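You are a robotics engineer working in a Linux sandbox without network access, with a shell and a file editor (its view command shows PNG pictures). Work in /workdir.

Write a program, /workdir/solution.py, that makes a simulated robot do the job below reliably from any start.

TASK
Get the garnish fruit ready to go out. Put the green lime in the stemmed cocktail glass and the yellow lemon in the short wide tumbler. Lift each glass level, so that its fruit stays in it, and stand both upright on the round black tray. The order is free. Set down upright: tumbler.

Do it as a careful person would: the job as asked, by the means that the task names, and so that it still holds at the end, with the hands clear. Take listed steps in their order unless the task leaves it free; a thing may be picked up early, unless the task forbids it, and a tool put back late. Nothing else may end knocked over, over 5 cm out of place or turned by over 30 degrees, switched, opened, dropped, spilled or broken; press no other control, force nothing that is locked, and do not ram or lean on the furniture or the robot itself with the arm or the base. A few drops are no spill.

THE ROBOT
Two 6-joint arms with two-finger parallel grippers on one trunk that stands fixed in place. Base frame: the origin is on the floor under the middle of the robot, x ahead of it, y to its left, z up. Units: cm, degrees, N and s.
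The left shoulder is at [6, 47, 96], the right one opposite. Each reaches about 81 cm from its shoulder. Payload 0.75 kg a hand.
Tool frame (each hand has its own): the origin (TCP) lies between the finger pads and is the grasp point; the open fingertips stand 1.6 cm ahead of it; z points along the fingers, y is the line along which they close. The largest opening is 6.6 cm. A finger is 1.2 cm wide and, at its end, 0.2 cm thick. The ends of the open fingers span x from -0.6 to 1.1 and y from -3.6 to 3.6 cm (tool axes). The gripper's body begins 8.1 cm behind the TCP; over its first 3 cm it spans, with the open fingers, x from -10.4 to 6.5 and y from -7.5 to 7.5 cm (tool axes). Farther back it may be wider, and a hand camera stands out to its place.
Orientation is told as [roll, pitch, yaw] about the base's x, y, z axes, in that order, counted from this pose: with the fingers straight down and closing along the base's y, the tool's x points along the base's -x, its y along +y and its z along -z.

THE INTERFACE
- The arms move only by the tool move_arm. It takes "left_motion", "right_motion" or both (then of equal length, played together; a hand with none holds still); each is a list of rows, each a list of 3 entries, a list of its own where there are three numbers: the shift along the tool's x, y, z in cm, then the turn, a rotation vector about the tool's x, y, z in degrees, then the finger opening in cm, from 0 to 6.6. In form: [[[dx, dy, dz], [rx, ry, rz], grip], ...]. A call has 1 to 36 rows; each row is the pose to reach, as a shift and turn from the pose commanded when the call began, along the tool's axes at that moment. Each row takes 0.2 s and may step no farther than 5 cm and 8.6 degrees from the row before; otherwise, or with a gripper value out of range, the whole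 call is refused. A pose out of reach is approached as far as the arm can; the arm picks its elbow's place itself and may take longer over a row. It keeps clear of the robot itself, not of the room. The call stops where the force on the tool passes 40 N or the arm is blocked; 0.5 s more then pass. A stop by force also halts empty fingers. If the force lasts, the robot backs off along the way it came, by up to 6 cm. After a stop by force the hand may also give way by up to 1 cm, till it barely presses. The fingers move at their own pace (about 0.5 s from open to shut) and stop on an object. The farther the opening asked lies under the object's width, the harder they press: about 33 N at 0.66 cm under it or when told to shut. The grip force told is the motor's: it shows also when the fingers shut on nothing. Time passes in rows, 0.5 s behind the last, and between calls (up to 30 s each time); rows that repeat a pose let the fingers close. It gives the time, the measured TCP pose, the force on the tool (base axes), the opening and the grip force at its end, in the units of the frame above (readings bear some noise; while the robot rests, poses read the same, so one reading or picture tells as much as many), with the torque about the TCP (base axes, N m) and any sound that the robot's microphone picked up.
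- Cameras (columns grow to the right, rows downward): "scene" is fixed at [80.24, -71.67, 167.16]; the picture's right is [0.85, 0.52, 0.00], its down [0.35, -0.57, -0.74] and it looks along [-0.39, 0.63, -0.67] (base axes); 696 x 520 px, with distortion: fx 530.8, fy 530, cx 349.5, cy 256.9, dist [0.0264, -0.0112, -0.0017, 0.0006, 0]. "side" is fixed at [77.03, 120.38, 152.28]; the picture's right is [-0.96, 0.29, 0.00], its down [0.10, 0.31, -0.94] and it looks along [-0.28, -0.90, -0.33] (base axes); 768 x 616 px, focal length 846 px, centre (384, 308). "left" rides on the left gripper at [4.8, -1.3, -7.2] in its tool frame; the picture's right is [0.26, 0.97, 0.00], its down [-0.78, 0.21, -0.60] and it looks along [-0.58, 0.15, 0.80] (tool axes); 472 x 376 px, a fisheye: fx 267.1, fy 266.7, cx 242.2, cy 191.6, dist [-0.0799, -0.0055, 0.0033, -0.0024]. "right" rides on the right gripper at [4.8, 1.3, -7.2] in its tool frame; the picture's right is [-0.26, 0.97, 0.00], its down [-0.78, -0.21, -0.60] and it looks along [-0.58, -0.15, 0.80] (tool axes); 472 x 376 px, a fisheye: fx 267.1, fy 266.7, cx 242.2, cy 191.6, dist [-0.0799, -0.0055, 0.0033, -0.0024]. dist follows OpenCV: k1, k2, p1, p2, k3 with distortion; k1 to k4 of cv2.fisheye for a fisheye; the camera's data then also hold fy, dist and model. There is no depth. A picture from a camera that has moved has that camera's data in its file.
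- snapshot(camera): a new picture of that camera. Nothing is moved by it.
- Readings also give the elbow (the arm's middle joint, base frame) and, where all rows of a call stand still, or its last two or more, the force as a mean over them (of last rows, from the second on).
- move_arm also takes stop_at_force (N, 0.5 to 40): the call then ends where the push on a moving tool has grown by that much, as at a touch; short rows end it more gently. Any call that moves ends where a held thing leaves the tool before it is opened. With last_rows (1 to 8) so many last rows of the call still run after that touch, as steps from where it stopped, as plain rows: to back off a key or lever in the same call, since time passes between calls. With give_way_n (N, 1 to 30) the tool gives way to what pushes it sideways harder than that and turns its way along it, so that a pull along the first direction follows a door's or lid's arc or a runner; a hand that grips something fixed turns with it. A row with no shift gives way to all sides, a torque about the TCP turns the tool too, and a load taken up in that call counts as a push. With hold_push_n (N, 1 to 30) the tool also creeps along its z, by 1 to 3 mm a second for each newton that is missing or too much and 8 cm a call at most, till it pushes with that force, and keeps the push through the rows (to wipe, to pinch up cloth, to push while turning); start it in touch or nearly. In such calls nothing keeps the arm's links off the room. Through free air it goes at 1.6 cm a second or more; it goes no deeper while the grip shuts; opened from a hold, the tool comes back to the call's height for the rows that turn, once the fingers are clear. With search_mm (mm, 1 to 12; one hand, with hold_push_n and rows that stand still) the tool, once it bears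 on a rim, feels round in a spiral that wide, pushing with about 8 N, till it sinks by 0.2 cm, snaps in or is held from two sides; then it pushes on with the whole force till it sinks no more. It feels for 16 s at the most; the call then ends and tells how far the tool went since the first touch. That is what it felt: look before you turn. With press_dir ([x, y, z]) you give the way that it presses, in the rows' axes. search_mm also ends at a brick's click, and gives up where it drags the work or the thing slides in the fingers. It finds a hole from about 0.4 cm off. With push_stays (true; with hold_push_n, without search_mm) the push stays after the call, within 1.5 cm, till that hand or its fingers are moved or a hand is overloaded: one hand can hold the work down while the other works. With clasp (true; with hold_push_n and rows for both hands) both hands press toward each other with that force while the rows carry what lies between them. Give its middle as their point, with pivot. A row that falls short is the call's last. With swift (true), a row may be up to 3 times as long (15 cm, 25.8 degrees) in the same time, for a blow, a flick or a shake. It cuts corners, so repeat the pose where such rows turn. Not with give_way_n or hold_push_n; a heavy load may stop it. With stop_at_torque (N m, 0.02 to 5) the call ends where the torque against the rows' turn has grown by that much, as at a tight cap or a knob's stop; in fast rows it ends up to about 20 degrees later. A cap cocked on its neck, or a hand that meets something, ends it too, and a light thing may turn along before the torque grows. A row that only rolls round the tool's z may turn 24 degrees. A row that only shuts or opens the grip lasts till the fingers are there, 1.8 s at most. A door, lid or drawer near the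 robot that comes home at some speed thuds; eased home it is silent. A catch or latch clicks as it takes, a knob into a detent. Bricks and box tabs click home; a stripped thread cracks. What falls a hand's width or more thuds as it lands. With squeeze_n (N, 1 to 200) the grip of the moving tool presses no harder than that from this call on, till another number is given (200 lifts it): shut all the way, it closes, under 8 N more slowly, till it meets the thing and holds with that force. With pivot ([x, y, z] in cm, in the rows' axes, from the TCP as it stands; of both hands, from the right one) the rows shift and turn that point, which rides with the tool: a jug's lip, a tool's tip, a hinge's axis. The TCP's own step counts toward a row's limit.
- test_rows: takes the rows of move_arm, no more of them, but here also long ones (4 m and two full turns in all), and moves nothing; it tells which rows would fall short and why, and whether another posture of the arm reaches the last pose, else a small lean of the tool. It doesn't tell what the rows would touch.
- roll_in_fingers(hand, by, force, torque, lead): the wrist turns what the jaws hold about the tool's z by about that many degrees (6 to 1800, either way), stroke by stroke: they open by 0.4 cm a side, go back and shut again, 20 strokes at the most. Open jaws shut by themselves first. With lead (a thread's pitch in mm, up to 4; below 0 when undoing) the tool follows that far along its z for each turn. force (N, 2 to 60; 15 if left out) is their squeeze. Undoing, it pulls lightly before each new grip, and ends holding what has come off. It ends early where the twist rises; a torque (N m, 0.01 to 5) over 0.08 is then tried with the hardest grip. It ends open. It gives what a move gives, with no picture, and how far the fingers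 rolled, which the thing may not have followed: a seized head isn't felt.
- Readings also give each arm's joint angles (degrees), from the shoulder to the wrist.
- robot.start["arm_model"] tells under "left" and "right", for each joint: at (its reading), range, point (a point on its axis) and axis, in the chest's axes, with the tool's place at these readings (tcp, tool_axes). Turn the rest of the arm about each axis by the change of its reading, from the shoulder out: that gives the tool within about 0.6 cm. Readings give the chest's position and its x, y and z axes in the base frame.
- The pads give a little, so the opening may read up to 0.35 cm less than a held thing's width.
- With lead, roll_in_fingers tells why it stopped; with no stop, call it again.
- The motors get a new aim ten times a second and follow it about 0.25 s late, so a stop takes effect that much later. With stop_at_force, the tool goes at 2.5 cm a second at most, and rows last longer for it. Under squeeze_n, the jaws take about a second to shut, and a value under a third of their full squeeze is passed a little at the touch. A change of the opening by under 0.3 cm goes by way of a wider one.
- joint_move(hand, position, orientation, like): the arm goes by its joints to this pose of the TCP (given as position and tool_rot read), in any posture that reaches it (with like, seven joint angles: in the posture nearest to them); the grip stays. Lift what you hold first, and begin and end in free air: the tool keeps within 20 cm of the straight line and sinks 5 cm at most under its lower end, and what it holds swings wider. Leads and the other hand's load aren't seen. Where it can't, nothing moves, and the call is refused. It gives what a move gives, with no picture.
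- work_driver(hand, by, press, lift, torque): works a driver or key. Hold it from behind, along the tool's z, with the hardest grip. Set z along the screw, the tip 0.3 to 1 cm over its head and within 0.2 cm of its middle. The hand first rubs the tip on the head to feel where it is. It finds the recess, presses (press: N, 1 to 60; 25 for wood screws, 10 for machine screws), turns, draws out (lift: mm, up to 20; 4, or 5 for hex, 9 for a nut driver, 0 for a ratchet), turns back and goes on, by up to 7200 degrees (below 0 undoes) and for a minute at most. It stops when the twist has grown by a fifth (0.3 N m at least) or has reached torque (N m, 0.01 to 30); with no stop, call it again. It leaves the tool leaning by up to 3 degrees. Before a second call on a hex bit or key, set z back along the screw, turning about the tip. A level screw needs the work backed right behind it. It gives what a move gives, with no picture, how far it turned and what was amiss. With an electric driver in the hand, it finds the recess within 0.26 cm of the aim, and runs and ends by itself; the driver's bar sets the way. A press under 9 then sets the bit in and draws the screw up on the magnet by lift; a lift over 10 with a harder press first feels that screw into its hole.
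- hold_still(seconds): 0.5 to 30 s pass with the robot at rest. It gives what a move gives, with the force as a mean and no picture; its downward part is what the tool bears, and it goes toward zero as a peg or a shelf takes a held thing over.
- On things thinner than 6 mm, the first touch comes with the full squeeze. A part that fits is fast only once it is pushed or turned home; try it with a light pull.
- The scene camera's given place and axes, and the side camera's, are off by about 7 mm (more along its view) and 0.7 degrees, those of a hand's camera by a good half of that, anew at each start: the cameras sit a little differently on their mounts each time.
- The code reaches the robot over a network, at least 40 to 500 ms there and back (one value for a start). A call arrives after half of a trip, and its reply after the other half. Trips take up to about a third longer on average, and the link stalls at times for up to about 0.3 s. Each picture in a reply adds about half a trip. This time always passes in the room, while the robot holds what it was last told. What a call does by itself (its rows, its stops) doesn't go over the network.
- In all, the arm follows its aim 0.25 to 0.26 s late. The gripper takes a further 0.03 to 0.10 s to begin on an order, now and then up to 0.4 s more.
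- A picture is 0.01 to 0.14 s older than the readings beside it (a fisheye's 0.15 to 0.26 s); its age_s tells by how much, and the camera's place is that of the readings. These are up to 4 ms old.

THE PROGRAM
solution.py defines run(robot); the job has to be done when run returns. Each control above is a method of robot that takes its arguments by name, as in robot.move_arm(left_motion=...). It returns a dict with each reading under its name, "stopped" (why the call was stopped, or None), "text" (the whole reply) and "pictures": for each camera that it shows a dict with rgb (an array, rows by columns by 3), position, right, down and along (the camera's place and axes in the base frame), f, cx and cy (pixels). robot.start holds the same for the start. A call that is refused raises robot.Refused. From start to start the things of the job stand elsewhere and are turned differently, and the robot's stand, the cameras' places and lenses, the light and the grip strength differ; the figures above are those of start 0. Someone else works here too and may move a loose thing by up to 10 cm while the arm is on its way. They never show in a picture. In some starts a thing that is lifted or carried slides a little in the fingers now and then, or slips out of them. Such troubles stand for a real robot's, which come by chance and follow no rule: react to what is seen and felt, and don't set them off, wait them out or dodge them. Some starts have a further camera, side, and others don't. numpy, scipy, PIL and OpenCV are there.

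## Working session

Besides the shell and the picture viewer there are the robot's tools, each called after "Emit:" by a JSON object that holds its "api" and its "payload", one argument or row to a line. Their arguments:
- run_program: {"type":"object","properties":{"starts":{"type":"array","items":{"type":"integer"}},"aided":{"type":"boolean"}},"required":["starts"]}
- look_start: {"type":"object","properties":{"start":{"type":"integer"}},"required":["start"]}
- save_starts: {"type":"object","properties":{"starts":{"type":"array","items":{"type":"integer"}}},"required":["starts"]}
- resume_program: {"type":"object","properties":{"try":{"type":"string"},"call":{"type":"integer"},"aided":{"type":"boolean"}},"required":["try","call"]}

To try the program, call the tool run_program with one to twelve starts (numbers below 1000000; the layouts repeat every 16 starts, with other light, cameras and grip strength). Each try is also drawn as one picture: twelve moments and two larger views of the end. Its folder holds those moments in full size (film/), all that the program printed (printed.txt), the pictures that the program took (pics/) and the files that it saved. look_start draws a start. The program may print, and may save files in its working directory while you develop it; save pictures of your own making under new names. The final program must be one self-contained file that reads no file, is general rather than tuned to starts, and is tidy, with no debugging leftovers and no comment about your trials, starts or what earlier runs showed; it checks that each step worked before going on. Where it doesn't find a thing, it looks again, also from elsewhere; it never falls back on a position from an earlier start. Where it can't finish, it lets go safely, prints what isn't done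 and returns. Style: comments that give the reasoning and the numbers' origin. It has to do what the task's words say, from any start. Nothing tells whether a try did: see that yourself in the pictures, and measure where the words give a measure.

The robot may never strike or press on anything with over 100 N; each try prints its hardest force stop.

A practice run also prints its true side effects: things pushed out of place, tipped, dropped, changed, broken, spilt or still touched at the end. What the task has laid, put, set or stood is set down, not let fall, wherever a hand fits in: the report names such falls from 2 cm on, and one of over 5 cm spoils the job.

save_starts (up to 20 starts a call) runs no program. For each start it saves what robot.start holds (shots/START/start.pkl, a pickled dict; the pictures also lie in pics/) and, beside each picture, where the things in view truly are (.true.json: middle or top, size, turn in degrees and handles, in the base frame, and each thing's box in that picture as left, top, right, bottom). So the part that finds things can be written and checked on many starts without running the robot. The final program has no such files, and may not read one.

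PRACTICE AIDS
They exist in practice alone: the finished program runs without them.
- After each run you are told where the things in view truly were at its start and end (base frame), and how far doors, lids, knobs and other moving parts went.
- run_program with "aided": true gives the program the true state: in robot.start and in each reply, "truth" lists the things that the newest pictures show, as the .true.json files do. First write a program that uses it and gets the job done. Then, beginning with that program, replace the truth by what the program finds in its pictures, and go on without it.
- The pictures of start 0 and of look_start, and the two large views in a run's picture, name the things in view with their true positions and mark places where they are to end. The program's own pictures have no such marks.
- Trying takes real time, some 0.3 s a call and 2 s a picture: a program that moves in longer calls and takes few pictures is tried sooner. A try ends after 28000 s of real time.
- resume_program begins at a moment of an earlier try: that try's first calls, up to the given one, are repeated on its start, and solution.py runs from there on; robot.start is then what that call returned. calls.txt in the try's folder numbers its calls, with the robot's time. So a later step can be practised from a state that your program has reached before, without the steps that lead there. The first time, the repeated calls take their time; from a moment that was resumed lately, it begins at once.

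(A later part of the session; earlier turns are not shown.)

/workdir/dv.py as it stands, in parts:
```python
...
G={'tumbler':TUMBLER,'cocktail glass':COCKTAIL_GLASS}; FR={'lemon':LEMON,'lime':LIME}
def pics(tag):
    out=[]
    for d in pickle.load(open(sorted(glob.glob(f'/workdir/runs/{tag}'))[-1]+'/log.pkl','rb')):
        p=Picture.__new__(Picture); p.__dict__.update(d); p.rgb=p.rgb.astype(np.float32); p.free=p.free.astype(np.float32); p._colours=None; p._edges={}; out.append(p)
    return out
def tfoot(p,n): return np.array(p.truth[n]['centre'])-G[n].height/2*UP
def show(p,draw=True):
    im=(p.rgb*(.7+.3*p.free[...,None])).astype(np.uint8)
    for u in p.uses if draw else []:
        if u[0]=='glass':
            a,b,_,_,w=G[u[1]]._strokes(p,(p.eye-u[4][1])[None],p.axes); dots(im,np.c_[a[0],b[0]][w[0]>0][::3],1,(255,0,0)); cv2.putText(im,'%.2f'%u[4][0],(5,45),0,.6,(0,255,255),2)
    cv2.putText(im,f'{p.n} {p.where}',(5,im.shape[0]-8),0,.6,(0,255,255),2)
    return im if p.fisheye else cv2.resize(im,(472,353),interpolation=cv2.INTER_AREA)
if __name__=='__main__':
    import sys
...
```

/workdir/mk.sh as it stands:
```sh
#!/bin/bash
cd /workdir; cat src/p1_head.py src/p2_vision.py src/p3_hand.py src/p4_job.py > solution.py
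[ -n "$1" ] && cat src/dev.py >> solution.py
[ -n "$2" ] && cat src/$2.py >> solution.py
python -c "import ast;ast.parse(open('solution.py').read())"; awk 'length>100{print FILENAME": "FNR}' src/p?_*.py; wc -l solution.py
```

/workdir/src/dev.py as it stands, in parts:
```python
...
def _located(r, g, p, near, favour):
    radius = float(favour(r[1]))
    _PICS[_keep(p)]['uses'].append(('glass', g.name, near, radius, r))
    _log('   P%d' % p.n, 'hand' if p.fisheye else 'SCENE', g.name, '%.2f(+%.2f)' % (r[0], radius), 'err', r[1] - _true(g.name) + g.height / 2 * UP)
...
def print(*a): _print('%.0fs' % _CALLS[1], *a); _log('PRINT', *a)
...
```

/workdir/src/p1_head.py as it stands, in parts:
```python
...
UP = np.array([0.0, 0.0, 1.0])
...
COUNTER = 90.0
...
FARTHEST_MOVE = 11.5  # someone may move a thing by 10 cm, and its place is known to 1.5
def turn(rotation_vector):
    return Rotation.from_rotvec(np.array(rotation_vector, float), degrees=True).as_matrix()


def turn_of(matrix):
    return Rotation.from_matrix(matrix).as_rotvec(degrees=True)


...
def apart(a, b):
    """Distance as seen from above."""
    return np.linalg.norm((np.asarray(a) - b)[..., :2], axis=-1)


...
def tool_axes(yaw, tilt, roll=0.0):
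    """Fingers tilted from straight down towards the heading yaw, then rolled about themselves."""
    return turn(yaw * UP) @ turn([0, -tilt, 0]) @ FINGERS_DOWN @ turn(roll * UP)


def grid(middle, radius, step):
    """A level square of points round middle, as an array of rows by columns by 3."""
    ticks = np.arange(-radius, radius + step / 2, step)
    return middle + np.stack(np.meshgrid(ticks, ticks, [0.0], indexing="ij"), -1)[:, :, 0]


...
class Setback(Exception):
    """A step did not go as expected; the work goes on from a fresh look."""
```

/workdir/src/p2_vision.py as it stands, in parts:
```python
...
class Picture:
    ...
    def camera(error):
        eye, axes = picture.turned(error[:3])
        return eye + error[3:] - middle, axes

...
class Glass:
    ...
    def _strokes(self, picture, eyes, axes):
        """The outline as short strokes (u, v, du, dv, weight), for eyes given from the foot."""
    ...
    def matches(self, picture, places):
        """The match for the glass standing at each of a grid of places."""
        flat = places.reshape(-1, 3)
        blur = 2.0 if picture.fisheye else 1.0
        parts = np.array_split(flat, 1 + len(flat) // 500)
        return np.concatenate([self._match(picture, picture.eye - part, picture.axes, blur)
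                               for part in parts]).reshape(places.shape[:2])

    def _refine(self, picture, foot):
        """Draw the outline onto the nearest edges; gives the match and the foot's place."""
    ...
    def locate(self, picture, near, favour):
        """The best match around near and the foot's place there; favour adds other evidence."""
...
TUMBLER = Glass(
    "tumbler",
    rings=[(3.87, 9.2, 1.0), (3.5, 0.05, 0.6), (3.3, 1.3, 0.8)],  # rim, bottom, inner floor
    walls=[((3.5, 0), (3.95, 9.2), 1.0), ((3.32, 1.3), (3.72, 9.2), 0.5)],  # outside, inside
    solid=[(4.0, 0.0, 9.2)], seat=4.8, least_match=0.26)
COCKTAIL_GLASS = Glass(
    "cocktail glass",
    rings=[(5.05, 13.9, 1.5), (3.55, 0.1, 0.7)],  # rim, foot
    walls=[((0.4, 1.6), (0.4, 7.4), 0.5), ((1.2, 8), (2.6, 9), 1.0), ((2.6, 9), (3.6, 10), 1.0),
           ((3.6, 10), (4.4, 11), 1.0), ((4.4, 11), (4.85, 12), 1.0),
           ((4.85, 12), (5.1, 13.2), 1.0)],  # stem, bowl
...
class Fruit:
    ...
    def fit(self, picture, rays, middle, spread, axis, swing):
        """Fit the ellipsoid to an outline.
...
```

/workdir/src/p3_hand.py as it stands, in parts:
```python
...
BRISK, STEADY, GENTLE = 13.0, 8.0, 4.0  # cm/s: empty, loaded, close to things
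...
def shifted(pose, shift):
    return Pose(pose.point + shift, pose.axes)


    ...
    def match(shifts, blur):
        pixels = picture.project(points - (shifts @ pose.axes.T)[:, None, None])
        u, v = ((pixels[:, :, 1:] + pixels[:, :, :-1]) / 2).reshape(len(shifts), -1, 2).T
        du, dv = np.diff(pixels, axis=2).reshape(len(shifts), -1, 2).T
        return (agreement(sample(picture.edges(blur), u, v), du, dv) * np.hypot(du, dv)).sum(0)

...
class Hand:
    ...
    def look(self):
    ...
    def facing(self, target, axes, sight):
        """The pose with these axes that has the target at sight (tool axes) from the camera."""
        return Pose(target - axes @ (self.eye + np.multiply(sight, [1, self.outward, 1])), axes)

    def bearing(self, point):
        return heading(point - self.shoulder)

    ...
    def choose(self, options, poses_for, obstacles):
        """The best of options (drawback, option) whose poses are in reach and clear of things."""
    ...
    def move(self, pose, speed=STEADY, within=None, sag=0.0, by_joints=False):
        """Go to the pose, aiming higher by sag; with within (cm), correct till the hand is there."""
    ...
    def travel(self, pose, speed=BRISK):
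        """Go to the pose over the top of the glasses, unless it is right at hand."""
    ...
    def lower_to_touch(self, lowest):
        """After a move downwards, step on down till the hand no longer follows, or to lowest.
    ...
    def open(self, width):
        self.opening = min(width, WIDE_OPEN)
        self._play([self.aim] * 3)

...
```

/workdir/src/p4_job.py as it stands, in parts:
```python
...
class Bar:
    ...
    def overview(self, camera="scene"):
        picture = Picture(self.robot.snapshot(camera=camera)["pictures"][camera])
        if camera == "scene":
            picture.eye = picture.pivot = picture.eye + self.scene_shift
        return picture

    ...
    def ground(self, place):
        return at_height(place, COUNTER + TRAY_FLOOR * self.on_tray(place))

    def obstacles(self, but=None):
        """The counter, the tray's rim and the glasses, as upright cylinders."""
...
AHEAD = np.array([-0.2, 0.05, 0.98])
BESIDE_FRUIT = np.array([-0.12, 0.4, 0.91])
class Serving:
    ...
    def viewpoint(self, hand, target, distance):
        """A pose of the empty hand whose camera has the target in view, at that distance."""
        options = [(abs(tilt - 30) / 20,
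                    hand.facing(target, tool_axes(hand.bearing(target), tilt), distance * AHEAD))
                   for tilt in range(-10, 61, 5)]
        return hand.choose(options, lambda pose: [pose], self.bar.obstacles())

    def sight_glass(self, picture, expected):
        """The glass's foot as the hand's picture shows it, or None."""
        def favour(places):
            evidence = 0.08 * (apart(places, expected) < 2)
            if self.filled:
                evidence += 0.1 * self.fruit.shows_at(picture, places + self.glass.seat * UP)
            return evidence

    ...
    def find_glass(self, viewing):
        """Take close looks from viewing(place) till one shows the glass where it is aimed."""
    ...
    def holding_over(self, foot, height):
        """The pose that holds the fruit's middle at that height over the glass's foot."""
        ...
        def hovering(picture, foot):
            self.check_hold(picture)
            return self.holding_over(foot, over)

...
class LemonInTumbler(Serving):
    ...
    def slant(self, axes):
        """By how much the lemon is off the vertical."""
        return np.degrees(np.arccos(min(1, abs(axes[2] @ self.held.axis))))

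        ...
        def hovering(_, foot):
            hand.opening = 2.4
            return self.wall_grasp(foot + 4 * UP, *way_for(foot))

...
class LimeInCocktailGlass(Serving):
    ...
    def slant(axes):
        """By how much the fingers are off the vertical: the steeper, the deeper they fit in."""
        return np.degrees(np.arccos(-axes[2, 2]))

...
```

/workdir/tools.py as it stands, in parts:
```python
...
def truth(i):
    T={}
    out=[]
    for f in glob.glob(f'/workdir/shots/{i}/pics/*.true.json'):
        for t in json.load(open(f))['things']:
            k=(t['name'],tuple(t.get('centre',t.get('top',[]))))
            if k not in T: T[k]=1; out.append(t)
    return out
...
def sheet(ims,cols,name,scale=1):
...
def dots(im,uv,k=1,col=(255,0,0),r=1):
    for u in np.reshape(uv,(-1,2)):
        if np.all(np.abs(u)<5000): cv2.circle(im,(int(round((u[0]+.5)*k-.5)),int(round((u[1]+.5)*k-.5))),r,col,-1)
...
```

Emit:
{"api": "run_program", "payload": {
  "starts": [3,4,7,11],
  "aided": true
}}

```text
start 3: the program ran to its end; ended at 263 s after 191 calls; force stops 0; side effects: none; picture: runs/007_start3/film.png
truly, at the start (base frame, cm): lime middle [39.7, -29.2, 92.3], turned 128.0 degrees; cocktail glass middle [53.1, -27.0, 97.0], turned 173.0 degrees; lemon middle [43.6, 37.2, 92.8], turned -100.0 degrees; tumbler middle [49.5, 26.4, 94.6], turned 162.0 degrees; round tray middle [46.0, 0.0, 91.3], turned -90.0 degrees; plastic cup middle [40.0, 66.0, 94.4], turned -90.0 degrees; sponge middle [37.0, -66.0, 91.6]; plastic cup middle [51.0, 66.0, 94.4], turned 10.0 degrees; plastic cup middle [36.0, 76.0, 94.4], turned 60.0 degrees; plastic cup middle [47.0, 75.0, 94.4], turned -40.0 degrees; lane two send button middle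 [62.1, 35.2, 90.2], slid to -0.0 (shut 0.0, open 0.2); lane five send button middle [62.9, -34.4, 90.2], slid to -0.0 (shut 0.0, open 0.2); lane one send button middle [65.0, 58.7, 90.2], slid to -0.0 (shut 0.0, open 0.2)
truly, at the end (base frame, cm): lime middle [42.5, -6.2, 102.2], turned 61.0 degrees; cocktail glass middle [42.0, -6.9, 97.4], turned -159.0 degrees; lemon middle [42.2, 7.7, 95.5], turned -102.0 degrees; tumbler middle [42.6, 7.1, 95.0], turned 144.0 degrees; round tray middle [46.0, 0.0, 91.3], turned -90.0 degrees; plastic cup middle [40.0, 66.0, 94.4], turned -90.0 degrees; sponge middle [37.0, -66.0, 91.6]; plastic cup middle [51.0, 66.0, 94.4], turned 10.0 degrees; plastic cup middle [36.0, 76.0, 94.4], turned 60.0 degrees; plastic cup middle [47.0, 75.0, 94.4], turned -40.0 degrees; lane two send button middle [62.1, 35.2, 90.2], slid to -0.0 (shut 0.0, open 0.2); lane five send button middle [62.9, -34.4, 90.2], slid to -0.0 (shut 0.0, open 0.2)
truly, parts that move: lane two send button slides from 0 (shut) to 2 (open) mm: -0 at the start, -0 to -0 on the way, -0 at the end; lane five send button slides from 0 (shut) to 2 (open) mm: -0 at the start, -0 to -0 on the way, -0 at the end; lane one send button slides from 0 (shut) to 2 (open) mm: -0 at the start, -0 to -0 on the way, -0 at the end; lane three send button slides from 0 (shut) to 2 (open) mm: -0 at the start, -0 to -0 on the way, -0 at the end; lane four send button slides from 0 (shut) to 2 (open) mm: -0 at the start, -0 to -0 on the way, -0 at the end; lane six send button slides from 0 (shut) to 2 (open) mm: -0 at the start, -0 to -0 on the way, -0 at the end
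262s Done: the tumbler with the lemon in it stands on the tray.
262s Done: the cocktail glass with the lime in it stands on the tray.

start 4: the program ran to its end; ended at 680 s after 457 calls; force stops 0; side effects: none; picture: runs/007_start4/film.png
truly, at the start (base frame, cm): lime middle [38.5, -38.3, 92.3], turned 28.0 degrees; cocktail glass middle [53.7, -37.8, 97.0], turned -18.0 degrees; lemon middle [40.3, 26.5, 92.8], turned -53.0 degrees; tumbler middle [52.6, 17.2, 94.6], turned -44.0 degrees; round tray middle [46.0, -10.0, 91.3], turned -90.0 degrees; plastic cup middle [40.0, 56.0, 94.4], turned -90.0 degrees; plastic cup middle [36.0, 66.0, 94.4], turned 60.0 degrees; plastic cup middle [51.0, 56.0, 94.4], turned 10.0 degrees; plastic cup middle [47.0, 65.0, 94.4], turned -40.0 degrees; sponge middle [37.0, -76.0, 91.6]; tall glass middle [40.0, 79.0, 97.5], turned -90.0 degrees; lane five send button middle [62.9, -44.4, 90.2], slid to -0.0 (shut 0.0, open 0.2); jigger middle [60.0, 68.0, 94.4], turned -90.0 degrees; lid middle [58.0, 80.0, 112.9], turned -70.0 degrees; lane one send button middle [65.0, 48.7, 90.2], slid to -0.0 (shut 0.0, open 0.2)
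truly, at the end (base frame, cm): lime middle [41.1, -14.4, 102.0], turned 54.0 degrees; cocktail glass middle [40.9, -14.4, 97.4], turned 16.0 degrees; lemon middle [43.3, -1.8, 95.5], turned -129.0 degrees; tumbler middle [43.3, -2.4, 95.0], turned -67.0 degrees; round tray middle [46.0, -10.0, 91.3], turned -90.0 degrees; plastic cup middle [40.0, 56.0, 94.4], turned -90.0 degrees; plastic cup middle [36.0, 66.0, 94.4], turned 60.0 degrees; plastic cup middle [51.0, 56.0, 94.4], turned 10.0 degrees; plastic cup middle [47.0, 65.0, 94.4], turned -40.0 degrees; sponge middle [37.0, -76.0, 91.6]; tall glass middle [40.0, 79.0, 97.5], turned -90.0 degrees; lane five send button middle [62.9, -44.4, 90.2], slid to -0.0 (shut 0.0, open 0.2); jigger middle [60.0, 68.0, 94.4], turned -90.0 degrees; lane one send button middle [65.0, 48.7, 90.2], slid to -0.0 (shut 0.0, open 0.2); lid middle [58.0, 80.0, 112.9], turned -70.0 degrees
truly, parts that move: lane five send button slides from 0 (shut) to 2 (open) mm: -0 at the start, -0 to -0 on the way, -0 at the end; lane one send button slides from 0 (shut) to 2 (open) mm: -0 at the start, -0 to -0 on the way, -0 at the end; lane two send button slides from 0 (shut) to 2 (open) mm: -0 at the start, -0 to -0 on the way, -0 at the end; lane three send button slides from 0 (shut) to 2 (open) mm: -0 at the start, -0 to -0 on the way, -0 at the end; lane four send button slides from 0 (shut) to 2 (open) mm: -0 at the start, -0 to -0 on the way, -0 at the end; lane six send button slides from 0 (shut) to 2 (open) mm: -0 at the start, -0 to -0 on the way, -0 at the end
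115s Setback: the tumbler is not to be seen.
218s Setback: the tumbler is not to be seen.
320s Setback: the tumbler is not to be seen.
418s Setback: the tumbler is not to be seen.
522s Setback: the left hand is held up.
679s Done: the tumbler with the lemon in it stands on the tray.
679s Done: the cocktail glass with the lime in it stands on the tray.

start 7: the program ran to its end; ended at 282 s after 209 calls; force stops 0; side effects: none; picture: runs/007_start7/film.png
truly, at the start (base frame, cm): lime middle [37.3, -31.1, 92.3], turned 150.0 degrees; cocktail glass middle [54.3, -28.0, 97.0], turned 112.0 degrees; lemon middle [37.3, 36.3, 92.8], turned 27.0 degrees; tumbler middle [57.9, 37.3, 94.6], turned 24.0 degrees; round tray middle [51.0, 5.0, 91.3], turned -90.0 degrees; sponge middle [42.0, -61.0, 91.6]; plastic cup middle [45.0, 71.0, 94.4], turned -90.0 degrees; plastic cup middle [56.0, 71.0, 94.4], turned 10.0 degrees; plastic cup middle [41.0, 81.0, 94.4], turned 60.0 degrees
truly, at the end (base frame, cm): lime middle [47.2, -1.4, 102.1], turned -141.0 degrees; cocktail glass middle [46.8, -1.9, 97.4], turned 136.0 degrees; lemon middle [47.0, 12.3, 95.5], turned -44.0 degrees; tumbler middle [47.3, 11.7, 95.0], turned -6.0 degrees; round tray middle [51.0, 5.0, 91.3], turned -90.0 degrees; sponge middle [42.0, -61.0, 91.6]; plastic cup middle [45.0, 71.0, 94.4], turned -90.0 degrees; plastic cup middle [56.0, 71.0, 94.4], turned 10.0 degrees; plastic cup middle [41.0, 81.0, 94.4], turned 60.0 degrees
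truly, parts that move: lane two send button slides from 0 (shut) to 2 (open) mm: -0 at the start, -0 to -0 on the way, -0 at the end; lane three send button slides from 0 (shut) to 2 (open) mm: -0 at the start, -0 to -0 on the way, -0 at the end; lane five send button slides from 0 (shut) to 2 (open) mm: -0 at the start, -0 to -0 on the way, -0 at the end; lane four send button slides from 0 (shut) to 2 (open) mm: -0 at the start, -0 to -0 on the way, -0 at the end; lane one send button slides from 0 (shut) to 2 (open) mm: -0 at the start, -0 to -0 on the way, -0 at the end; lane six send button slides from 0 (shut) to 2 (open) mm: -0 at the start, -0 to -0 on the way, -0 at the end
216s Setback: the cocktail glass is not where it was.
281s Done: the tumbler with the lemon in it stands on the tray.
281s Done: the cocktail glass with the lime in it stands on the tray.

start 11: the program ran to its end; ended at 237 s after 196 calls; force stops 0; side effects: none; picture: runs/007_start11/film.png
truly, at the start (base frame, cm): lime middle [30.4, -27.4, 92.3], turned -24.0 degrees; cocktail glass middle [47.8, -36.1, 97.0], turned 17.0 degrees; lemon middle [32.8, 33.7, 92.8], turned -37.0 degrees; tumbler middle [48.0, 33.3, 94.6], turned 160.0 degrees; round tray middle [46.0, 0.0, 91.3], turned -90.0 degrees; plastic cup middle [40.0, 66.0, 94.4], turned -90.0 degrees; sponge middle [37.0, -66.0, 91.6]; plastic cup middle [51.0, 66.0, 94.4], turned 10.0 degrees; plastic cup middle [36.0, 76.0, 94.4], turned 60.0 degrees; plastic cup middle [47.0, 75.0, 94.4], turned -40.0 degrees; lane two send button middle [62.1, 35.2, 90.2], slid to -0.0 (shut 0.0, open 0.2); lane five send button middle [62.9, -34.4, 90.2], slid to -0.0 (shut 0.0, open 0.2)
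truly, at the end (base frame, cm): lime middle [43.5, -6.6, 102.1], turned 57.0 degrees; cocktail glass middle [43.3, -7.1, 97.4], turned 53.0 degrees; lemon middle [43.3, 6.3, 95.8], turned 64.0 degrees; tumbler middle [43.0, 6.6, 95.0], turned 132.0 degrees; round tray middle [46.0, 0.0, 91.3], turned -90.0 degrees; plastic cup middle [40.0, 66.0, 94.4], turned -90.0 degrees; sponge middle [37.0, -66.0, 91.6]; plastic cup middle [51.0, 66.0, 94.4], turned 10.0 degrees; plastic cup middle [36.0, 76.0, 94.4], turned 60.0 degrees; plastic cup middle [47.0, 75.0, 94.4], turned -40.0 degrees; lane two send button middle [62.1, 35.2, 90.2], slid to -0.0 (shut 0.0, open 0.2); lane five send button middle [62.9, -34.4, 90.2], slid to -0.0 (shut 0.0, open 0.2)
truly, parts that move: lane two send button slides from 0 (shut) to 2 (open) mm: -0 at the start, -0 to -0 on the way, -0 at the end; lane five send button slides from 0 (shut) to 2 (open) mm: -0 at the start, -0 to -0 on the way, -0 at the end; lane three send button slides from 0 (shut) to 2 (open) mm: -0 at the start, -0 to -0 on the way, -0 at the end; lane one send button slides from 0 (shut) to 2 (open) mm: -0 at the start, -0 to -0 on the way, -0 at the end; lane four send button slides from 0 (shut) to 2 (open) mm: -0 at the start, -0 to -0 on the way, -0 at the end; lane six send button slides from 0 (shut) to 2 (open) mm: -0 at the start, -0 to -0 on the way, -0 at the end
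236s Done: the tumbler with the lemon in it stands on the tray.
236s Done: the cocktail glass with the lime in it stands on the tray.
```

```bash
cd /workdir; grep -E " P[0-9]+ |CAL|PRINT|tray err" runs/007_start4/log.txt | sed 's/  */ /g' | cut -c1-130 | awk 'NR<=11 || NR>=34' | head -60
```

```text
 14 19.7 CAL tray err [ 0.42 -0.54 -1.3 ] shift [ 0.62 -2.11 0. ] [array([-0.08, -0.61, 1.06, 3.02, 0.37]), array([ 1.54, -1.08, -
 15 19.7 P8 SCENE lemon err [ 0.92 -0.81 0.45] yaw -13 rise 1/0 mis 0.028
 20 26.7 P11 hand tumbler 0.47(+0.08) err [ 0.04 -0.71 0.24]
 20 26.7 P11 lemon shows False
 23 36.1 P12 hand lemon err [-0.08 0.02 0.22] yaw -4 rise 1/0 mis 0.027
 25 38.1 P13 hand lemon err [ 0.06 -0.06 0.34] yaw -4 rise 1/0 mis 0.025
 27 39.8 P14 hand lemon err [ 0.14 -0.04 0.3 ] yaw -4 rise 1/0 mis 0.021
 35 58.4 P15 hand tumbler 0.41(+0.08) err [ 1.27 -0.13 -0.27]
 35 58.4 P15 hand lemon err [ 0.09 0.19 -0.04] yaw 33 rise 86/100 mis 0.024
 38 62.8 P16 hand tumbler 0.16(+0.00) err [ -2.91 -11.06 0.14]
 42 68.3 P17 hand tumbler 0.24(+0.08) err [-0.46 -0.23 -0.3 ]
136 218.0 PRINT Setback: the tumbler is not to be seen.
142 230.1 P41 hand tumbler 0.42(+0.08) err [-0.02 -0.68 0.27]
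142 230.1 P41 lemon shows False
146 240.4 P42 hand lemon err [-0.16 -0.05 0.31] yaw -4 rise 2/0 mis 0.031
148 242.5 P43 hand lemon err [ 0.02 -0.09 0.28] yaw -4 rise 1/0 mis 0.024
150 244.1 P44 hand lemon err [ 0.09 -0.06 0.18] yaw -4 rise 1/0 mis 0.022
158 262.7 P45 hand tumbler 0.41(+0.08) err [ 1.22 -0.11 -0.28]
158 262.7 P45 hand lemon err [ 0.16 0.1 -0.06] yaw -14 rise 84/100 mis 0.022
161 267.1 P46 hand tumbler 0.17(+0.00) err [ -3.12 -10.96 0.14]
165 272.7 P47 hand tumbler 0.23(+0.08) err [-0.64 -0.21 -0.31]
170 277.8 P49 hand tumbler 0.19(+0.00) err [ 0.36 -0.3 -0.24]
174 282.9 P50 hand tumbler 0.15(+0.00) err [ -3.53 -13.01 -0.46]
177 286.6 P51 hand tumbler 0.19(+0.00) err [-11.61 -14.94 0.44]
181 292.7 P52 hand tumbler 0.13(+0.00) err [15.62 1.69 -0.03]
184 296.5 P53 hand tumbler 0.12(+0.00) err [-0.6 -0.57 -0. ]
187 300.9 P54 hand tumbler 0.21(+0.00) err [ 0.15 -0.25 -0.44]
197 320.5 PRINT Setback: the tumbler is not to be seen.
202 331.5 P56 hand tumbler 0.44(+0.08) err [-0.09 -0.59 0.31]
202 331.5 P56 lemon shows False
206 341.8 P57 hand lemon err [-0.08 -0.05 0.31] yaw -3 rise 2/0 mis 0.030
208 343.9 P58 hand lemon err [ 0.05 -0.14 0.26] yaw -3 rise 1/0 mis 0.025
210 345.5 P59 hand lemon err [ 0.16 -0.11 0.25] yaw -4 rise 1/0 mis 0.021
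217 363.1 P60 hand tumbler 0.40(+0.08) err [ 1.14 -0.02 -0.2 ]
217 363.1 P60 hand lemon err [0.17 0.18 0.31] yaw -50 rise 87/108 mis 0.030
220 367.6 P61 hand tumbler 0.14(+0.08) err [ 1.24 -0.14 -0.14]
224 373.1 P62 hand tumbler 0.10(+0.00) err [ 9. -7.44 0.03]
228 376.8 P64 hand tumbler 0.15(+0.00) err [-17.21 5.56 0.02]
231 381.1 P65 hand tumbler 0.06(+0.00) err [ 1.03 -8.02 0.44]
234 384.7 P66 hand tumbler 0.19(+0.00) err [-10.4 -15.87 0.37]
238 390.0 P67 hand tumbler 0.12(+0.00) err [ 9.2 7.12 -0.17]
241 394.0 P68 hand tumbler 0.12(+0.00) err [ 3.62 12.84 -0.01]
244 397.3 P69 hand tumbler 0.07(+0.00) err [-7.66 -0.88 -0.03]
255 417.8 PRINT Setback: the tumbler is not to be seen.
260 428.9 P71 hand tumbler 0.42(+0.08) err [-0.04 -0.62 0.35]
260 428.9 P71 lemon shows False
263 438.3 P72 hand lemon err [-0.1 -0.06 0.26] yaw -4 rise 2/0 mis 0.032
265 440.4 P73 hand lemon err [ 0.01 -0.09 0.29] yaw -4 rise 1/0 mis 0.026
267 442.1 P74 hand lemon err [ 0.16 -0.07 0.2 ] yaw -4 rise 1/0 mis 0.021
273 457.7 P75 hand tumbler 0.26(+0.08) err [ 0.61 -0.03 -0.19]
273 457.7 P75 hand lemon err [-0.48 -0.76 -0.68] yaw 37 rise 74/101 mis 0.023
276 462.2 P76 hand tumbler 0.25(+0.08) err [ 0.5 -0.28 0.12]
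280 467.3 P77 hand tumbler 0.30(+0.08) err [ 1.16 -0.35 -0.4 ]
280 467.3 P77 hand lemon err [-0.34 -0.57 -0.22] yaw 65 rise 79/94 mis 0.023
283 472.0 P78 hand tumbler 0.25(+0.08) err [ 0.3 -0.14 0.19]
283 472.0 P78 hand lemon err [-0.24 -0.2 0.31] yaw -30 rise 79/85 mis 0.018
300 494.6 P80 hand tumbler 0.46(+0.18) err [ 0.45 -0.56 0.29]
300 494.6 P80 lemon shows True
302 496.5 P81 hand tumbler 0.43(+0.18) err [ 0.16 -0.28 0.42]
305 500.4 P82 hand tumbler 0.24(+0.08) err [ 0.28 -1.17 0.16]
```

```bash
cd /workdir && cat > g.sh <<'E'
#!/bin/bash
# glass matches per run, compact
for d in runs/$1; do echo "== $d"; grep -E "CAL" $d/log.txt | sed 's/array//g; s/  */ /g' | cut -d' ' -f4-; grep -E " P[0-9]+ hand (tumb|cock)|PRINT S|tray err|False" $d/log.txt | grep -v CAL | sed 's/  */ /g; s/^ //; s/cocktail glass/c/; s/tumbler/t/; s/hand //; s/err //; s/\[ /[/; s/ \]/]/' | cut -d' ' -f3- | tr '\n' '|'; echo; done
E
chmod +x g.sh; ./g.sh '007_start[37]'; ./g.sh 007_start11
```

```text
== runs/007_start3
CAL tray err [ 0.1 -0.14 -1.3 ] shift [-0.52 -0.65 0. ] [([ 0.14, 0.29, -2. , 1.29, -2.31]), ([ 0.01, 0.14, 0.11, -0.88, -1.19])]
P11 t 0.42(+0.08) [0.26 -0.61 0.04]|P11 lemon shows False|P15 t 0.39(+0.08) [0.25 0.06 -0.34]|P16 t 0.30(+0.08) [-0.39 -0.08 0.07]|P18 t 0.55(+0.18) [-0.33 -0.26 0.41]|P19 t 0.62(+0.18) [-0.18 -0.14 0.44]|P20 t 0.59(+0.18) [-0.09 -0.08 0.4]|P36 t 0.70(+0.18) [-0.74 0.09 0.72]|P40 c 0.78(+0.08) [-0.1 -0.23 0.14]|P40 lime shows False|P44 c 0.69(+0.08) [-0.21 -0.13 0.02]|P45 c 0.70(+0.08) [0.01 -0.15 0.05]|P47 c 0.84(+0.18) [-0.25 -0.24 0.15]|P48 c 0.60(+0.18) [-0.1 -0.19 0.53]|P49 c 0.70(+0.18) [0.09 -0.18 0.25]|P50 c 0.72(+0.18) [0.15 -0.18 0.34]|P59 c 0.79(+0.18) [-0.11 -0.47 0.15]|
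== runs/007_start7
CAL tray err [ 0.49 -0.1 -1.3 ] shift [-0.71 1.64 0. ] [([ 0.99, 0.84, -2.79, -1.82, -1.52]), ([-0.03, 0.5 , 1.92, -3.84, -0.27])]
P11 t 0.36(+0.08) [-0.14 0.04 0.26]|P11 lemon shows False|P15 t 0.36(+0.08) [0.81 -0.27 -0.42]|P16 t 0.22(+0.08) [2.46 0.73 -0.18]|P17 t 0.40(+0.08) [1.5 -0.04 -0.32]|P18 t 0.25(+0.08) [-0.02 -0.48 0.11]|P20 t 0.38(+0.18) [0.37 0.11 0.13]|P21 t 0.54(+0.18) [-0.2 -0.06 0.16]|P22 t 0.53(+0.18) [-0.12 -0.05 0.18]|P40 t 0.63(+0.18) [-0.43 0.27 0.57]|P44 c 0.80(+0.08) [-0.02 -0.41 -0.24]|P44 lime shows False|P48 c 0.65(+0.08) [0.15 -0.27 -0.24]|P49 c 0.70(+0.08) [0.23 -0.3 -0.17]|P51 c 0.87(+0.18) [-0.16 -0.46 -0.29]|P52 c 0.37(+0.18) [-1.01 0.81 0.61]|PRINT Setback: the c is not where it was.|P54 c 0.82(+0.18) [-0.05 -0.43 -0.22]|P55 c 0.64(+0.18) [0.63 0.1 0.83]|P56 c 0.67(+0.18) [0.95 -0.01 0.78]|P57 c 0.65(+0.18) [0.91 0.03 0.78]|P67 c 0.74(+0.18) [0.23 -0.76 -0.34]|
== runs/007_start11
CAL tray err [ 0.59 -0.08 -1.3 ] shift [1.99 0.13 0. ] [([ 0.06, 0.02, -2.29, -1.34, -1.44]), ([-0.37, -0.5 , 0.38, 0.71, -2.04])]
P11 t 0.43(+0.08) [0.5 0.04 -0.25]|P11 lemon shows False|P15 t 0.41(+0.08) [1.37 0. -0.74]|P16 t 0.26(+0.08) [0.2 -0.22 0.08]|P18 t 0.46(+0.18) [0.68 -0.02 -0.02]|P19 t 0.68(+0.18) [0.06 0.07 0.18]|P20 t 0.50(+0.18) [0.1 0.1 0.05]|P38 t 0.66(+0.18) [-0.12 0.47 0.28]|P42 c 0.77(+0.08) [-0.16 -0.14 0.01]|P42 lime shows False|P46 c 0.77(+0.08) [-0.08 0.11 0.26]|P47 c 0.68(+0.08) [0.11 -0.03 0.21]|P49 c 0.84(+0.18) [-0.36 -0.2 0.07]|P50 c 0.71(+0.18) [-0.18 0.14 -0.02]|P51 c 0.65(+0.18) [-0.22 0.18 0.]|P52 c 0.68(+0.18) [-0.34 0.23 -0.12]|P62 c 0.77(+0.18) [-0.02 -0.24 0.13]|
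```

```bash
cd /workdir && cat >> dv.py <<'E'
E
python - <<'E'
s=open('/workdir/dv.py').read()
a=s.index("if __name__")
s=s[:a]+'''def many(spec,draw=True,cols=4,scale=.8):
    ims=[]
    for part in spec.split():
        tag,ns=part.split(':'); P=pics(tag)
        for i in ns.split(','):
            p=P[int(i)]; im=show(p,draw)
            for u in p.uses:
                if u[0]=='glass' and p.truth and draw and p.fisheye:
                    a,b,_,_,w=G[u[1]]._strokes(p,(p.eye-tfoot(p,u[1]))[None],p.axes); dots(im,np.c_[a[0],b[0]][w[0]>0][1::5],1,(0,0,255))
            ims.append(im)
    sheet(ims,cols,'v/a.png',scale)
if __name__=='__main__':
    import sys
    many(sys.argv[1],len(sys.argv)<3)
'''
open('/workdir/dv.py','w').write(s)
E
python dv.py "007_start4:11,15,16,17,54,82 007_start7:16,52"; awk '$1>=27 && $1<=42' runs/007_start4/log.txt | grep -v " P[0-9]" | sed 's/  */ /g' | cut -c1-170;  awk '$1>=303 && $1<=316' runs/007_start4/log.txt | sed 's/  */ /g' | cut -c1-170
```

```text
 28 41.4 l fill/reach_fruit 4 [39.2 28.1 93.5] e [-0.3 0.2 0. ] F9 w 6.6 q [ 51 28 104] 
 29 42.4 l fill/reach_fruit 2 [39.5 27.9 93.5] e [-0.2 0.2 0. ] F10 w 6.6 q [ 51 28 103] 
 30 44.7 l fill grip 5 [39.7 27.8 93.5] e [-0.1 0.1 0.1] F5 w 5.44 q [ 51 28 103] 
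 31 47.7 l close_in/find_glass 12 [ 39.9 27.8 108.7] e [ 0.2 0. -1.3] F9 w 5.34 q [ 29 55 132] lemo[40.7, 26.7, 107.8, 1] 
 32 52.5 l close_in/find_glass 21 [ 41. 23.8 109.9] e [ 0. 0.1 -0.1] F7 w 5.34 q [42 40 35] lemo[40.8, 22.4, 108.6, 63] 
 33 57.1 l close_in/find_glass 20 [ 41.8 19.2 110.1] e [0. 0.1 0.1] F6 w 5.34 q [ 51 24 -59] lemo[42.2, 18.5, 108.3, 100] 
 34 58.4 l close_in/find_glass 3 [ 41.9 19.3 107.8] e [0.1 0.1 0.2] F5 w 5.34 q [ 58 21 -67] lemo[42.3, 18.5, 106.1, 100] 
 36 61.1 l insert/close_in 9 [ 53.2 17.3 107.9] e [-0. 0.2 -0.4] F16 w 5.33 q [-42 31 54] lemo[54.3, 17.8, 106.2, 95] 
 37 62.8 l insert/close_in 5 [ 53.3 17.2 105.5] e [0.1 0.1 0.1] F5 w 5.33 q [-49 28 62] lemo[54.5, 17.7, 103.8, 95] 
 39 64.7 l close_in/find_glass 4 [ 53.6 17. 108.1] e [ 0.3 -0.2 -1.9] F6 w 5.33 q [-40 34 51] lemo[54.7, 17.6, 106.3, 94] 
 40 67.1 l close_in/find_glass 9 [ 43.5 11.6 108.4] e [ 0.3 -0.4 -1.6] F17 w 5.33 q [-70 41 86] lemo[45.1, 12.2, 107.2, 103] 
 41 68.3 l close_in/find_glass 3 [ 43.3 12. 107.2] e [ 0.1 -0.1 -0.4] F5 w 5.33 q [-74 40 92] lemo[44.9, 12.5, 106.1, 104] 
303 498.6 l serve/close_in 6 [ 55.9 20. 105.5] e [-0.2 -0.1 -0.3] F17 w 3.39 q [ 9 44 -8] 
304 500.4 l serve/close_in 6 [ 56.2 20.1 102.6] e [ 0.1 -0. 0.2] F7 w 2.38 q [10 39 -9] 
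305 500.4 P82 hand tumbler 0.24(+0.08) err [ 0.28 -1.17 0.16]
306 502.2 l close_in/find_glass 4 [ 56.1 19.9 108.8] e [-0. -0.1 -1.2] F13 w 2.38 q [ 8 52 -7] 
307 503.8 l close_in/find_glass 5 [ 48.9 20.9 108.7] e [ 0.5 -0.1 -1.3] F18 w 2.38 q [ 5 48 -2] 
308 505.2 l close_in/find_glass 4 [ 48.6 21. 105. ] e [ 0.1 0. -0.8] F11 w 2.38 q [ 6 40 -3] 
309 505.2 P83 hand tumbler 0.43(+0.18) err [ 0.64 -0.36 -0.21]
310 507.6 l serve/close_in 7 [ 56.4 20. 105.2] e [-0.2 -0. -0.4] F17 w 2.38 q [ 9 44 -8] 
311 509.4 l serve/close_in 6 [ 56.5 19.9 102.1] e [-0.1 -0.1 0.3] F6 w 2.38 q [ 10 38 -10] 
312 509.4 P84 hand tumbler 0.29(+0.08) err [-0.06 -0.94 0.19]
313 511.2 l serve 4 [ 56.1 19.6 100.3] e [0.2 0.2 0.3] F6 w 2.38 q [ 10 35 -10] 
314 512.2 l serve 2 [ 56. 19.5 100. ] e [0.3 0.3 0.4] F9 w 2.35 q [10 34 -9] lemo[53.9, 17.0, 95.4, 94] 
315 513.6 l serve open 3 [56. 19.4 99.9] e [0.3 0.2 0.2] F7 w 1.48 q [ 10 34 -10] lemo[54.0, 17.1, 95.4, 92] 
316 514.8 l serve 3 [56.2 19.5 99.2] e [0.3 0.1 1.1] F11 w 1.43 q [ 11 31 -11] lemo[53.9, 17.0, 95.3, 89] 
```

View /workdir/v/a.png

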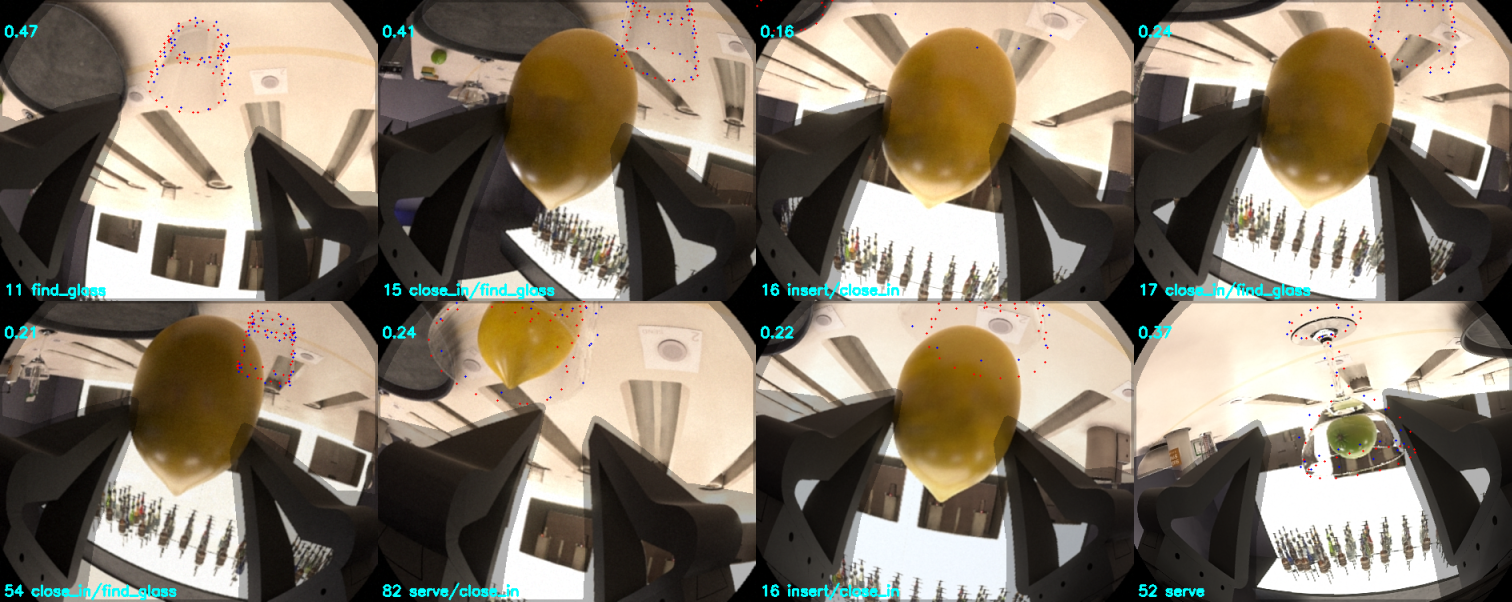

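```bash
cd /workdir && python - <<'E'
from dv import *
import time
P=pics('007_start7')
for i in (52,55,56,57):
    p=P[i]; T=tfoot(p,'cocktail glass'); u=p.uses[0]
    print(i,p.hand[3],[ '%.2f %s'%(m,f-T) for m,f in (COCKTAIL_GLASS.locate(p,u[2]+z*UP,lambda x:0) for z in (-.7,0,.7,1.4))])
# scene gain maps between overviews where the tumbler stayed put
for tag in ('006_start1','007_start4'):
    P=[p for p in pics(tag) if not p.fisheye and p.rgb.shape[0]==520][2:]; T=tfoot(P[0],'tumbler'); pl=grid(T,11.5,.5)
    ref=maximum_filter(TUMBLER.matches(P[0],pl),3); out=[]
    for p in P[1:]:
        if apart(tfoot(p,'tumbler'),T)<.5 and p.truth['lemon']['centre'][2]>97:
            m=TUMBLER.matches(p,pl); far=apart(pl,T)>3; out.append('%.2f/%.2f/%.2f'%(m[~far].max(),m[far].max(),(m-ref)[far].max()))
    print(tag,'ref',np.percentile(ref,[50,90,100]),*out)
E
```

```text
52 [ 48.2  33.8 -85.3  48.9 112.4] ['0.14 [-4.7  -1.31 -0.31]', '0.18 [-2.28  1.39  0.23]', '0.45 [0.74 0.04 1.09]', '0.45 [0.73 0.04 1.16]']
55 [ 48.   33.4 -84.9  48.6 111.5] ['0.14 [10.73 -1.1  -0.74]', '0.18 [-3.95  2.5  -0.16]', '0.47 [0.82 0.02 1.01]', '0.41 [0.72 0.04 1.2 ]']
56 [ 41.8  36.  -89.9  43.3 113.4] ['0.11 [ 2.92 -1.09 -0.32]', '0.49 [ 0.94 -0.03  0.78]', '0.51 [ 0.93 -0.02  0.79]', '0.32 [ 1.36 -0.1   1.  ]']
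57 [ 37.8  37.6 -94.1  40.1 115.8] ['0.10 [-5.42 -8.84 -0.6 ]', '0.47 [0.91 0.03 0.78]', '0.51 [ 0.91 -0.    0.8 ]', '0.50 [ 0.98 -0.02  0.88]']
006_start1 ref [-0.09  0.05  0.55] 0.46/0.13/0.35 0.29/0.13/0.20 0.55/0.13/0.29 0.46/0.12/0.38 0.31/0.12/0.19 0.56/0.12/0.27 0.46/0.13/0.36 0.54/0.13/0.31 0.32/0.12/0.25 0.47/0.13/0.37 0.55/0.11/0.28 0.54/0.12/0.30 0.46/0.12/0.37 0.17/0.21/0.28
007_start4 ref [-0.09  0.02  0.41] 0.38/0.09/0.12 0.38/0.09/0.13 0.38/0.10/0.14 0.38/0.09/0.13
```

```bash
cd /workdir && cat > ed.py <<'E'
def edit(name,*pairs):
    p=f'/workdir/src/{name}.py'; s=open(p).read()
    for e in pairs:
        if len(e)==2:
            assert s.count(e[0])==1,(s.count(e[0]),e[0]); s=s.replace(*e)
        else:
            assert s.count(e[0])==1,(s.count(e[0]),e[0]); a=s.index(e[0]); b=s.index(e[1],a); s=s[:a]+e[2]+s[b:]
    open(p,'w').write(s)
E
python - <<'E'
from ed import edit
edit('p2_vision',("    def locate(self","# The profiles are",'''    def locate(self, picture, middles, favour):
        """The best match around any of middles and the foot's place; favour adds other evidence."""
        fits = []
        for middle in middles:
            places = grid(middle, FARTHEST_MOVE, 0.3)
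            matches = self.matches(picture, places) + favour(places)
            peaks = matches == maximum_filter(matches, 3)
            best = places[peaks][np.argsort(-matches[peaks])[:8]]
            fits += [self._refine(picture, foot) for foot in best]
        return max(((match + favour(foot), foot) for match, foot in fits), key=lambda fit: fit[0])


'''))
edit('p4_job',
("BESIDE_FRUIT = np.array([-0.12, 0.4, 0.91])","BESIDE_FRUIT = np.array([-0.1, 0.53, 0.84])"),
('''    def sight_glass(self, picture, expected):
        """The glass's foot as the hand's picture shows it, or None."""
''','''    def sight_glass(self, picture, expected, droops=(0,)):
        """The glass's foot as the hand's picture shows it, or None.

        droops: by how much the camera may be lower than read, which matters in a flat view.
        """
'''),
("        match, foot = self.glass.locate(picture, self.bar.ground(expected), favour)\n",
 "        middles = [self.bar.ground(expected) + droop * UP for droop in droops]\n        match, foot = self.glass.locate(picture, middles, favour)\n"),
("    def close_in(self","    def fruit_views",'''    def seems_moved(self, foot):
        """Whether the scene camera shows the glass elsewhere than at this place."""
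        places = grid(self.bar.ground(foot), FARTHEST_MOVE, 0.5)
        matches = self.glass.matches(self.bar.overview(), places)
        here = apart(places, foot) < 2.5
        return matches[~here].max() > max(0.22, matches[here].max())

    def close_in(self, viewing, hovering):
        """Find the glass, come down just over its rim and see that it is still there.

        From that near the hand may see too little of it; then the scene camera is asked.
        Gives the last picture and the foot's place.
        """
        for again in range(3):
            before = self.bar.places[self.glass]
            picture, foot = self.find_glass(viewing)
            stayed = apart(foot, before) < 1.5
            if stayed:  # two sightings are better than one
                foot = (foot + before) / 2
            pose = hovering(picture, foot)
            if self.hand.height < pose.point[2] + 1:
                self.hand.move(shifted(self.hand.pose, (pose.point[2] + 3 - self.hand.height) * UP))
            self.hand.move(shifted(pose, 3 * UP))
            self.hand.move(pose, GENTLE, within=0.3)
            picture = self.hand.look()
            seen = self.sight_glass(picture, foot)
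            if seen is not None and apart(seen, foot) < 1.5:
                return picture, (seen + foot) / 2
            if again and stayed or seen is None and not self.seems_moved(foot):
                return picture, foot
            self.bar.places[self.glass] = self.bar.ground(foot)  # the better view is to decide
        raise Setback(f"the {self.glass.name} does not stand still")

'''),
("            options.append((abs(swing) / 40 + self.slant(axes) / 10, axes))\n",
 "            change = np.linalg.norm(turn_of(axes.T @ self.hand.pose.axes))\n            options.append((self.slant(axes) / 10 + abs(swing) / 60 + change / 50, axes))\n"),
('''            point, axes = self.holding_over(foot, over + 2)
            pose = hand.facing(foot + (glass.height - 2) * UP, axes @ turn([0, -10, 0]),
                               20 * BESIDE_FRUIT)
            return shifted(pose, max(0, point[2] - pose.point[2]) * UP)
''','''            return self.viewpoint(hand, foot + glass.height / 2 * UP,
                                  (14 + glass.height) * BESIDE_FRUIT, foot[2] + over + 2)
'''),
("    def viewpoint(self","    def sight_glass",'''    def viewpoint(self, hand, target, sight, lowest=COUNTER):
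        """A pose, no lower than lowest, that has the target at sight from the hand's camera."""
        options = []
        for tilt in range(-10, 61, 5):
            pose = hand.facing(target, tool_axes(hand.bearing(target), tilt), sight)
            rise = max(0, lowest - pose.point[2])
            options.append((abs(tilt - 25) / 20 + rise / 2, shifted(pose, rise * UP)))
        return hand.choose(options, lambda pose: [pose], self.bar.obstacles())

'''),
("self.glass.height / 2 * UP, 25))","self.glass.height / 2 * UP, 25 * AHEAD))"),
("                hand.travel(self.viewpoint(hand, self.bar.tray + [x, y * hand.outward, 0], 34))\n",
 "                target = self.bar.tray + [x, y * hand.outward, 0]\n                hand.travel(self.viewpoint(hand, target, 34 * AHEAD))\n"),
('''            hand.move(shifted(grasp, 1.8 * UP), GENTLE, within=0.3)
            hand.open(1.5)  # the inner finger has to pass the fruit
            hand.move(grasp, GENTLE, within=0.3)
''','''            hand.move(shifted(grasp, 1.7 * UP), GENTLE, within=0.3)
            hand.open(1.0)  # close along the wall, the inner finger slips past the lemon
            hand.move(shifted(grasp, 0.2 * UP), GENTLE, sag=hand.sag)
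            hand.lower_to_touch(grasp.point[2] + 0.25)
            if hand.height > grasp.point[2] + 1:
                raise Setback("the finger does not get past the lemon")
'''),
("            hand.open(1.5)\n","            hand.open(1.2)\n"),
("self.sight_glass(hand.look(), foot)\n                if foot","self.sight_glass(hand.look(), foot, (0, 0.7, 1.4))\n                if foot"),
)
edit('dev',("def _located(r, g, p, near, favour):\n","def _located(r, g, p, near, favour):\n    near = near[0]\n"))
E
./mk.sh dev; cat > ev.py <<'E'
"""events in logs: things that moved while not held, tilts, lowest carry clearance, falls"""
import re,sys,glob,numpy as np
np.set_printoptions(suppress=True,precision=1)
for d in sorted(glob.glob('/workdir/runs/'+sys.argv[1])):
    T={}; out=[]; tcp=None; w=6.6; pw=6.6; tilt={}; clr={}; hi={}; rel={}; where=''
    for l in open(d+'/log.txt'):
        m=re.match(r'\s*(\d+)\s+([\d.]+) ([lr]) (\S*) .*?\[([^]]*)\] e .* w ([\d.]+)',l)
        if m: tcp=np.array(m[5].split(),float); pw=w; w=float(m[6]); where=m[4]
        new={n:np.array(eval(v)) for n,v in re.findall(r'(lemo|lime|tumb|cock|roun)(\[[^]]*\])',l)}
        for n,v in new.items():
            if n in T:
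                dv=v-T[n]; g=n in('tumb','cock'); held=(.15<w<.9 if g else 3.5<w<5.7 and abs(w-pw)<.5) and np.linalg.norm(tcp-v[:3])<(8 if g else 4.5) and n!='roun'
                ing=n in('lemo','lime') and np.linalg.norm((T[n]-T['tumb' if n=='lemo' else 'cock'])[:2])<2 and 'open' not in l
                if g: tilt[n]=max(tilt.get(n,0),v[3])
                if held:
                    r=np.linalg.norm(tcp-v[:3])
                    if n in rel and abs(r-rel[n])>.6: out.append('%s %s slid %.1f'%(l.split()[0],n,r-rel[n]))
                    rel[n]=r
                    if g:
                        z=v[2]-(4.6 if n=='tumb' else 7)-90; hi[n]=max(hi.get(n,0),z)
                        if 13<np.linalg.norm((v-T['roun'])[:2])<23: clr[n]=min(clr.get(n,9),z-2.45)
                else:
                    rel.pop(n,0)
                    if np.linalg.norm(dv[:3])>1 and not ing: out.append('%s %s %s%s'%(l.split()[0],where.split('/')[-1],n,dv[:3]))
        T.update(new)
    print(d[14:],'tilt',*['%d'%v for v in tilt.values()],'clear',*['%.1f'%v for v in clr.values()],'high',*['%.1f'%v for v in hi.values()],'|',' | '.join(out[:14]))
E
python ev.py '007*'
```

```text
src/p3_hand.py: 239
src/p4_job.py: 312
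src/p4_job.py: 402
src/p4_job.py: 464
1451 solution.py
007_start11 tilt 3 3 clear 1.7 1.5 high 5.2 5.1 | 53 insert lemo[ 0.1 -0.4 -4. ]
007_start3 tilt 2 2 clear 1.5 2.3 high 4.8 4.9 | 49 insert lemo[ 0.   0.9 -3.7]
007_start4 tilt 7 3 clear 2.0 1.5 high 5.5 4.8 | 294 insert lemo[-0.1  0.1 -3.5] | 366 serve lemo[ 0.   1.3 -0.2]
007_start7 tilt 6 3 clear 1.7 2.0 high 5.7 5.6 | 54 insert lemo[-1.1  0.2 -3.8]
```

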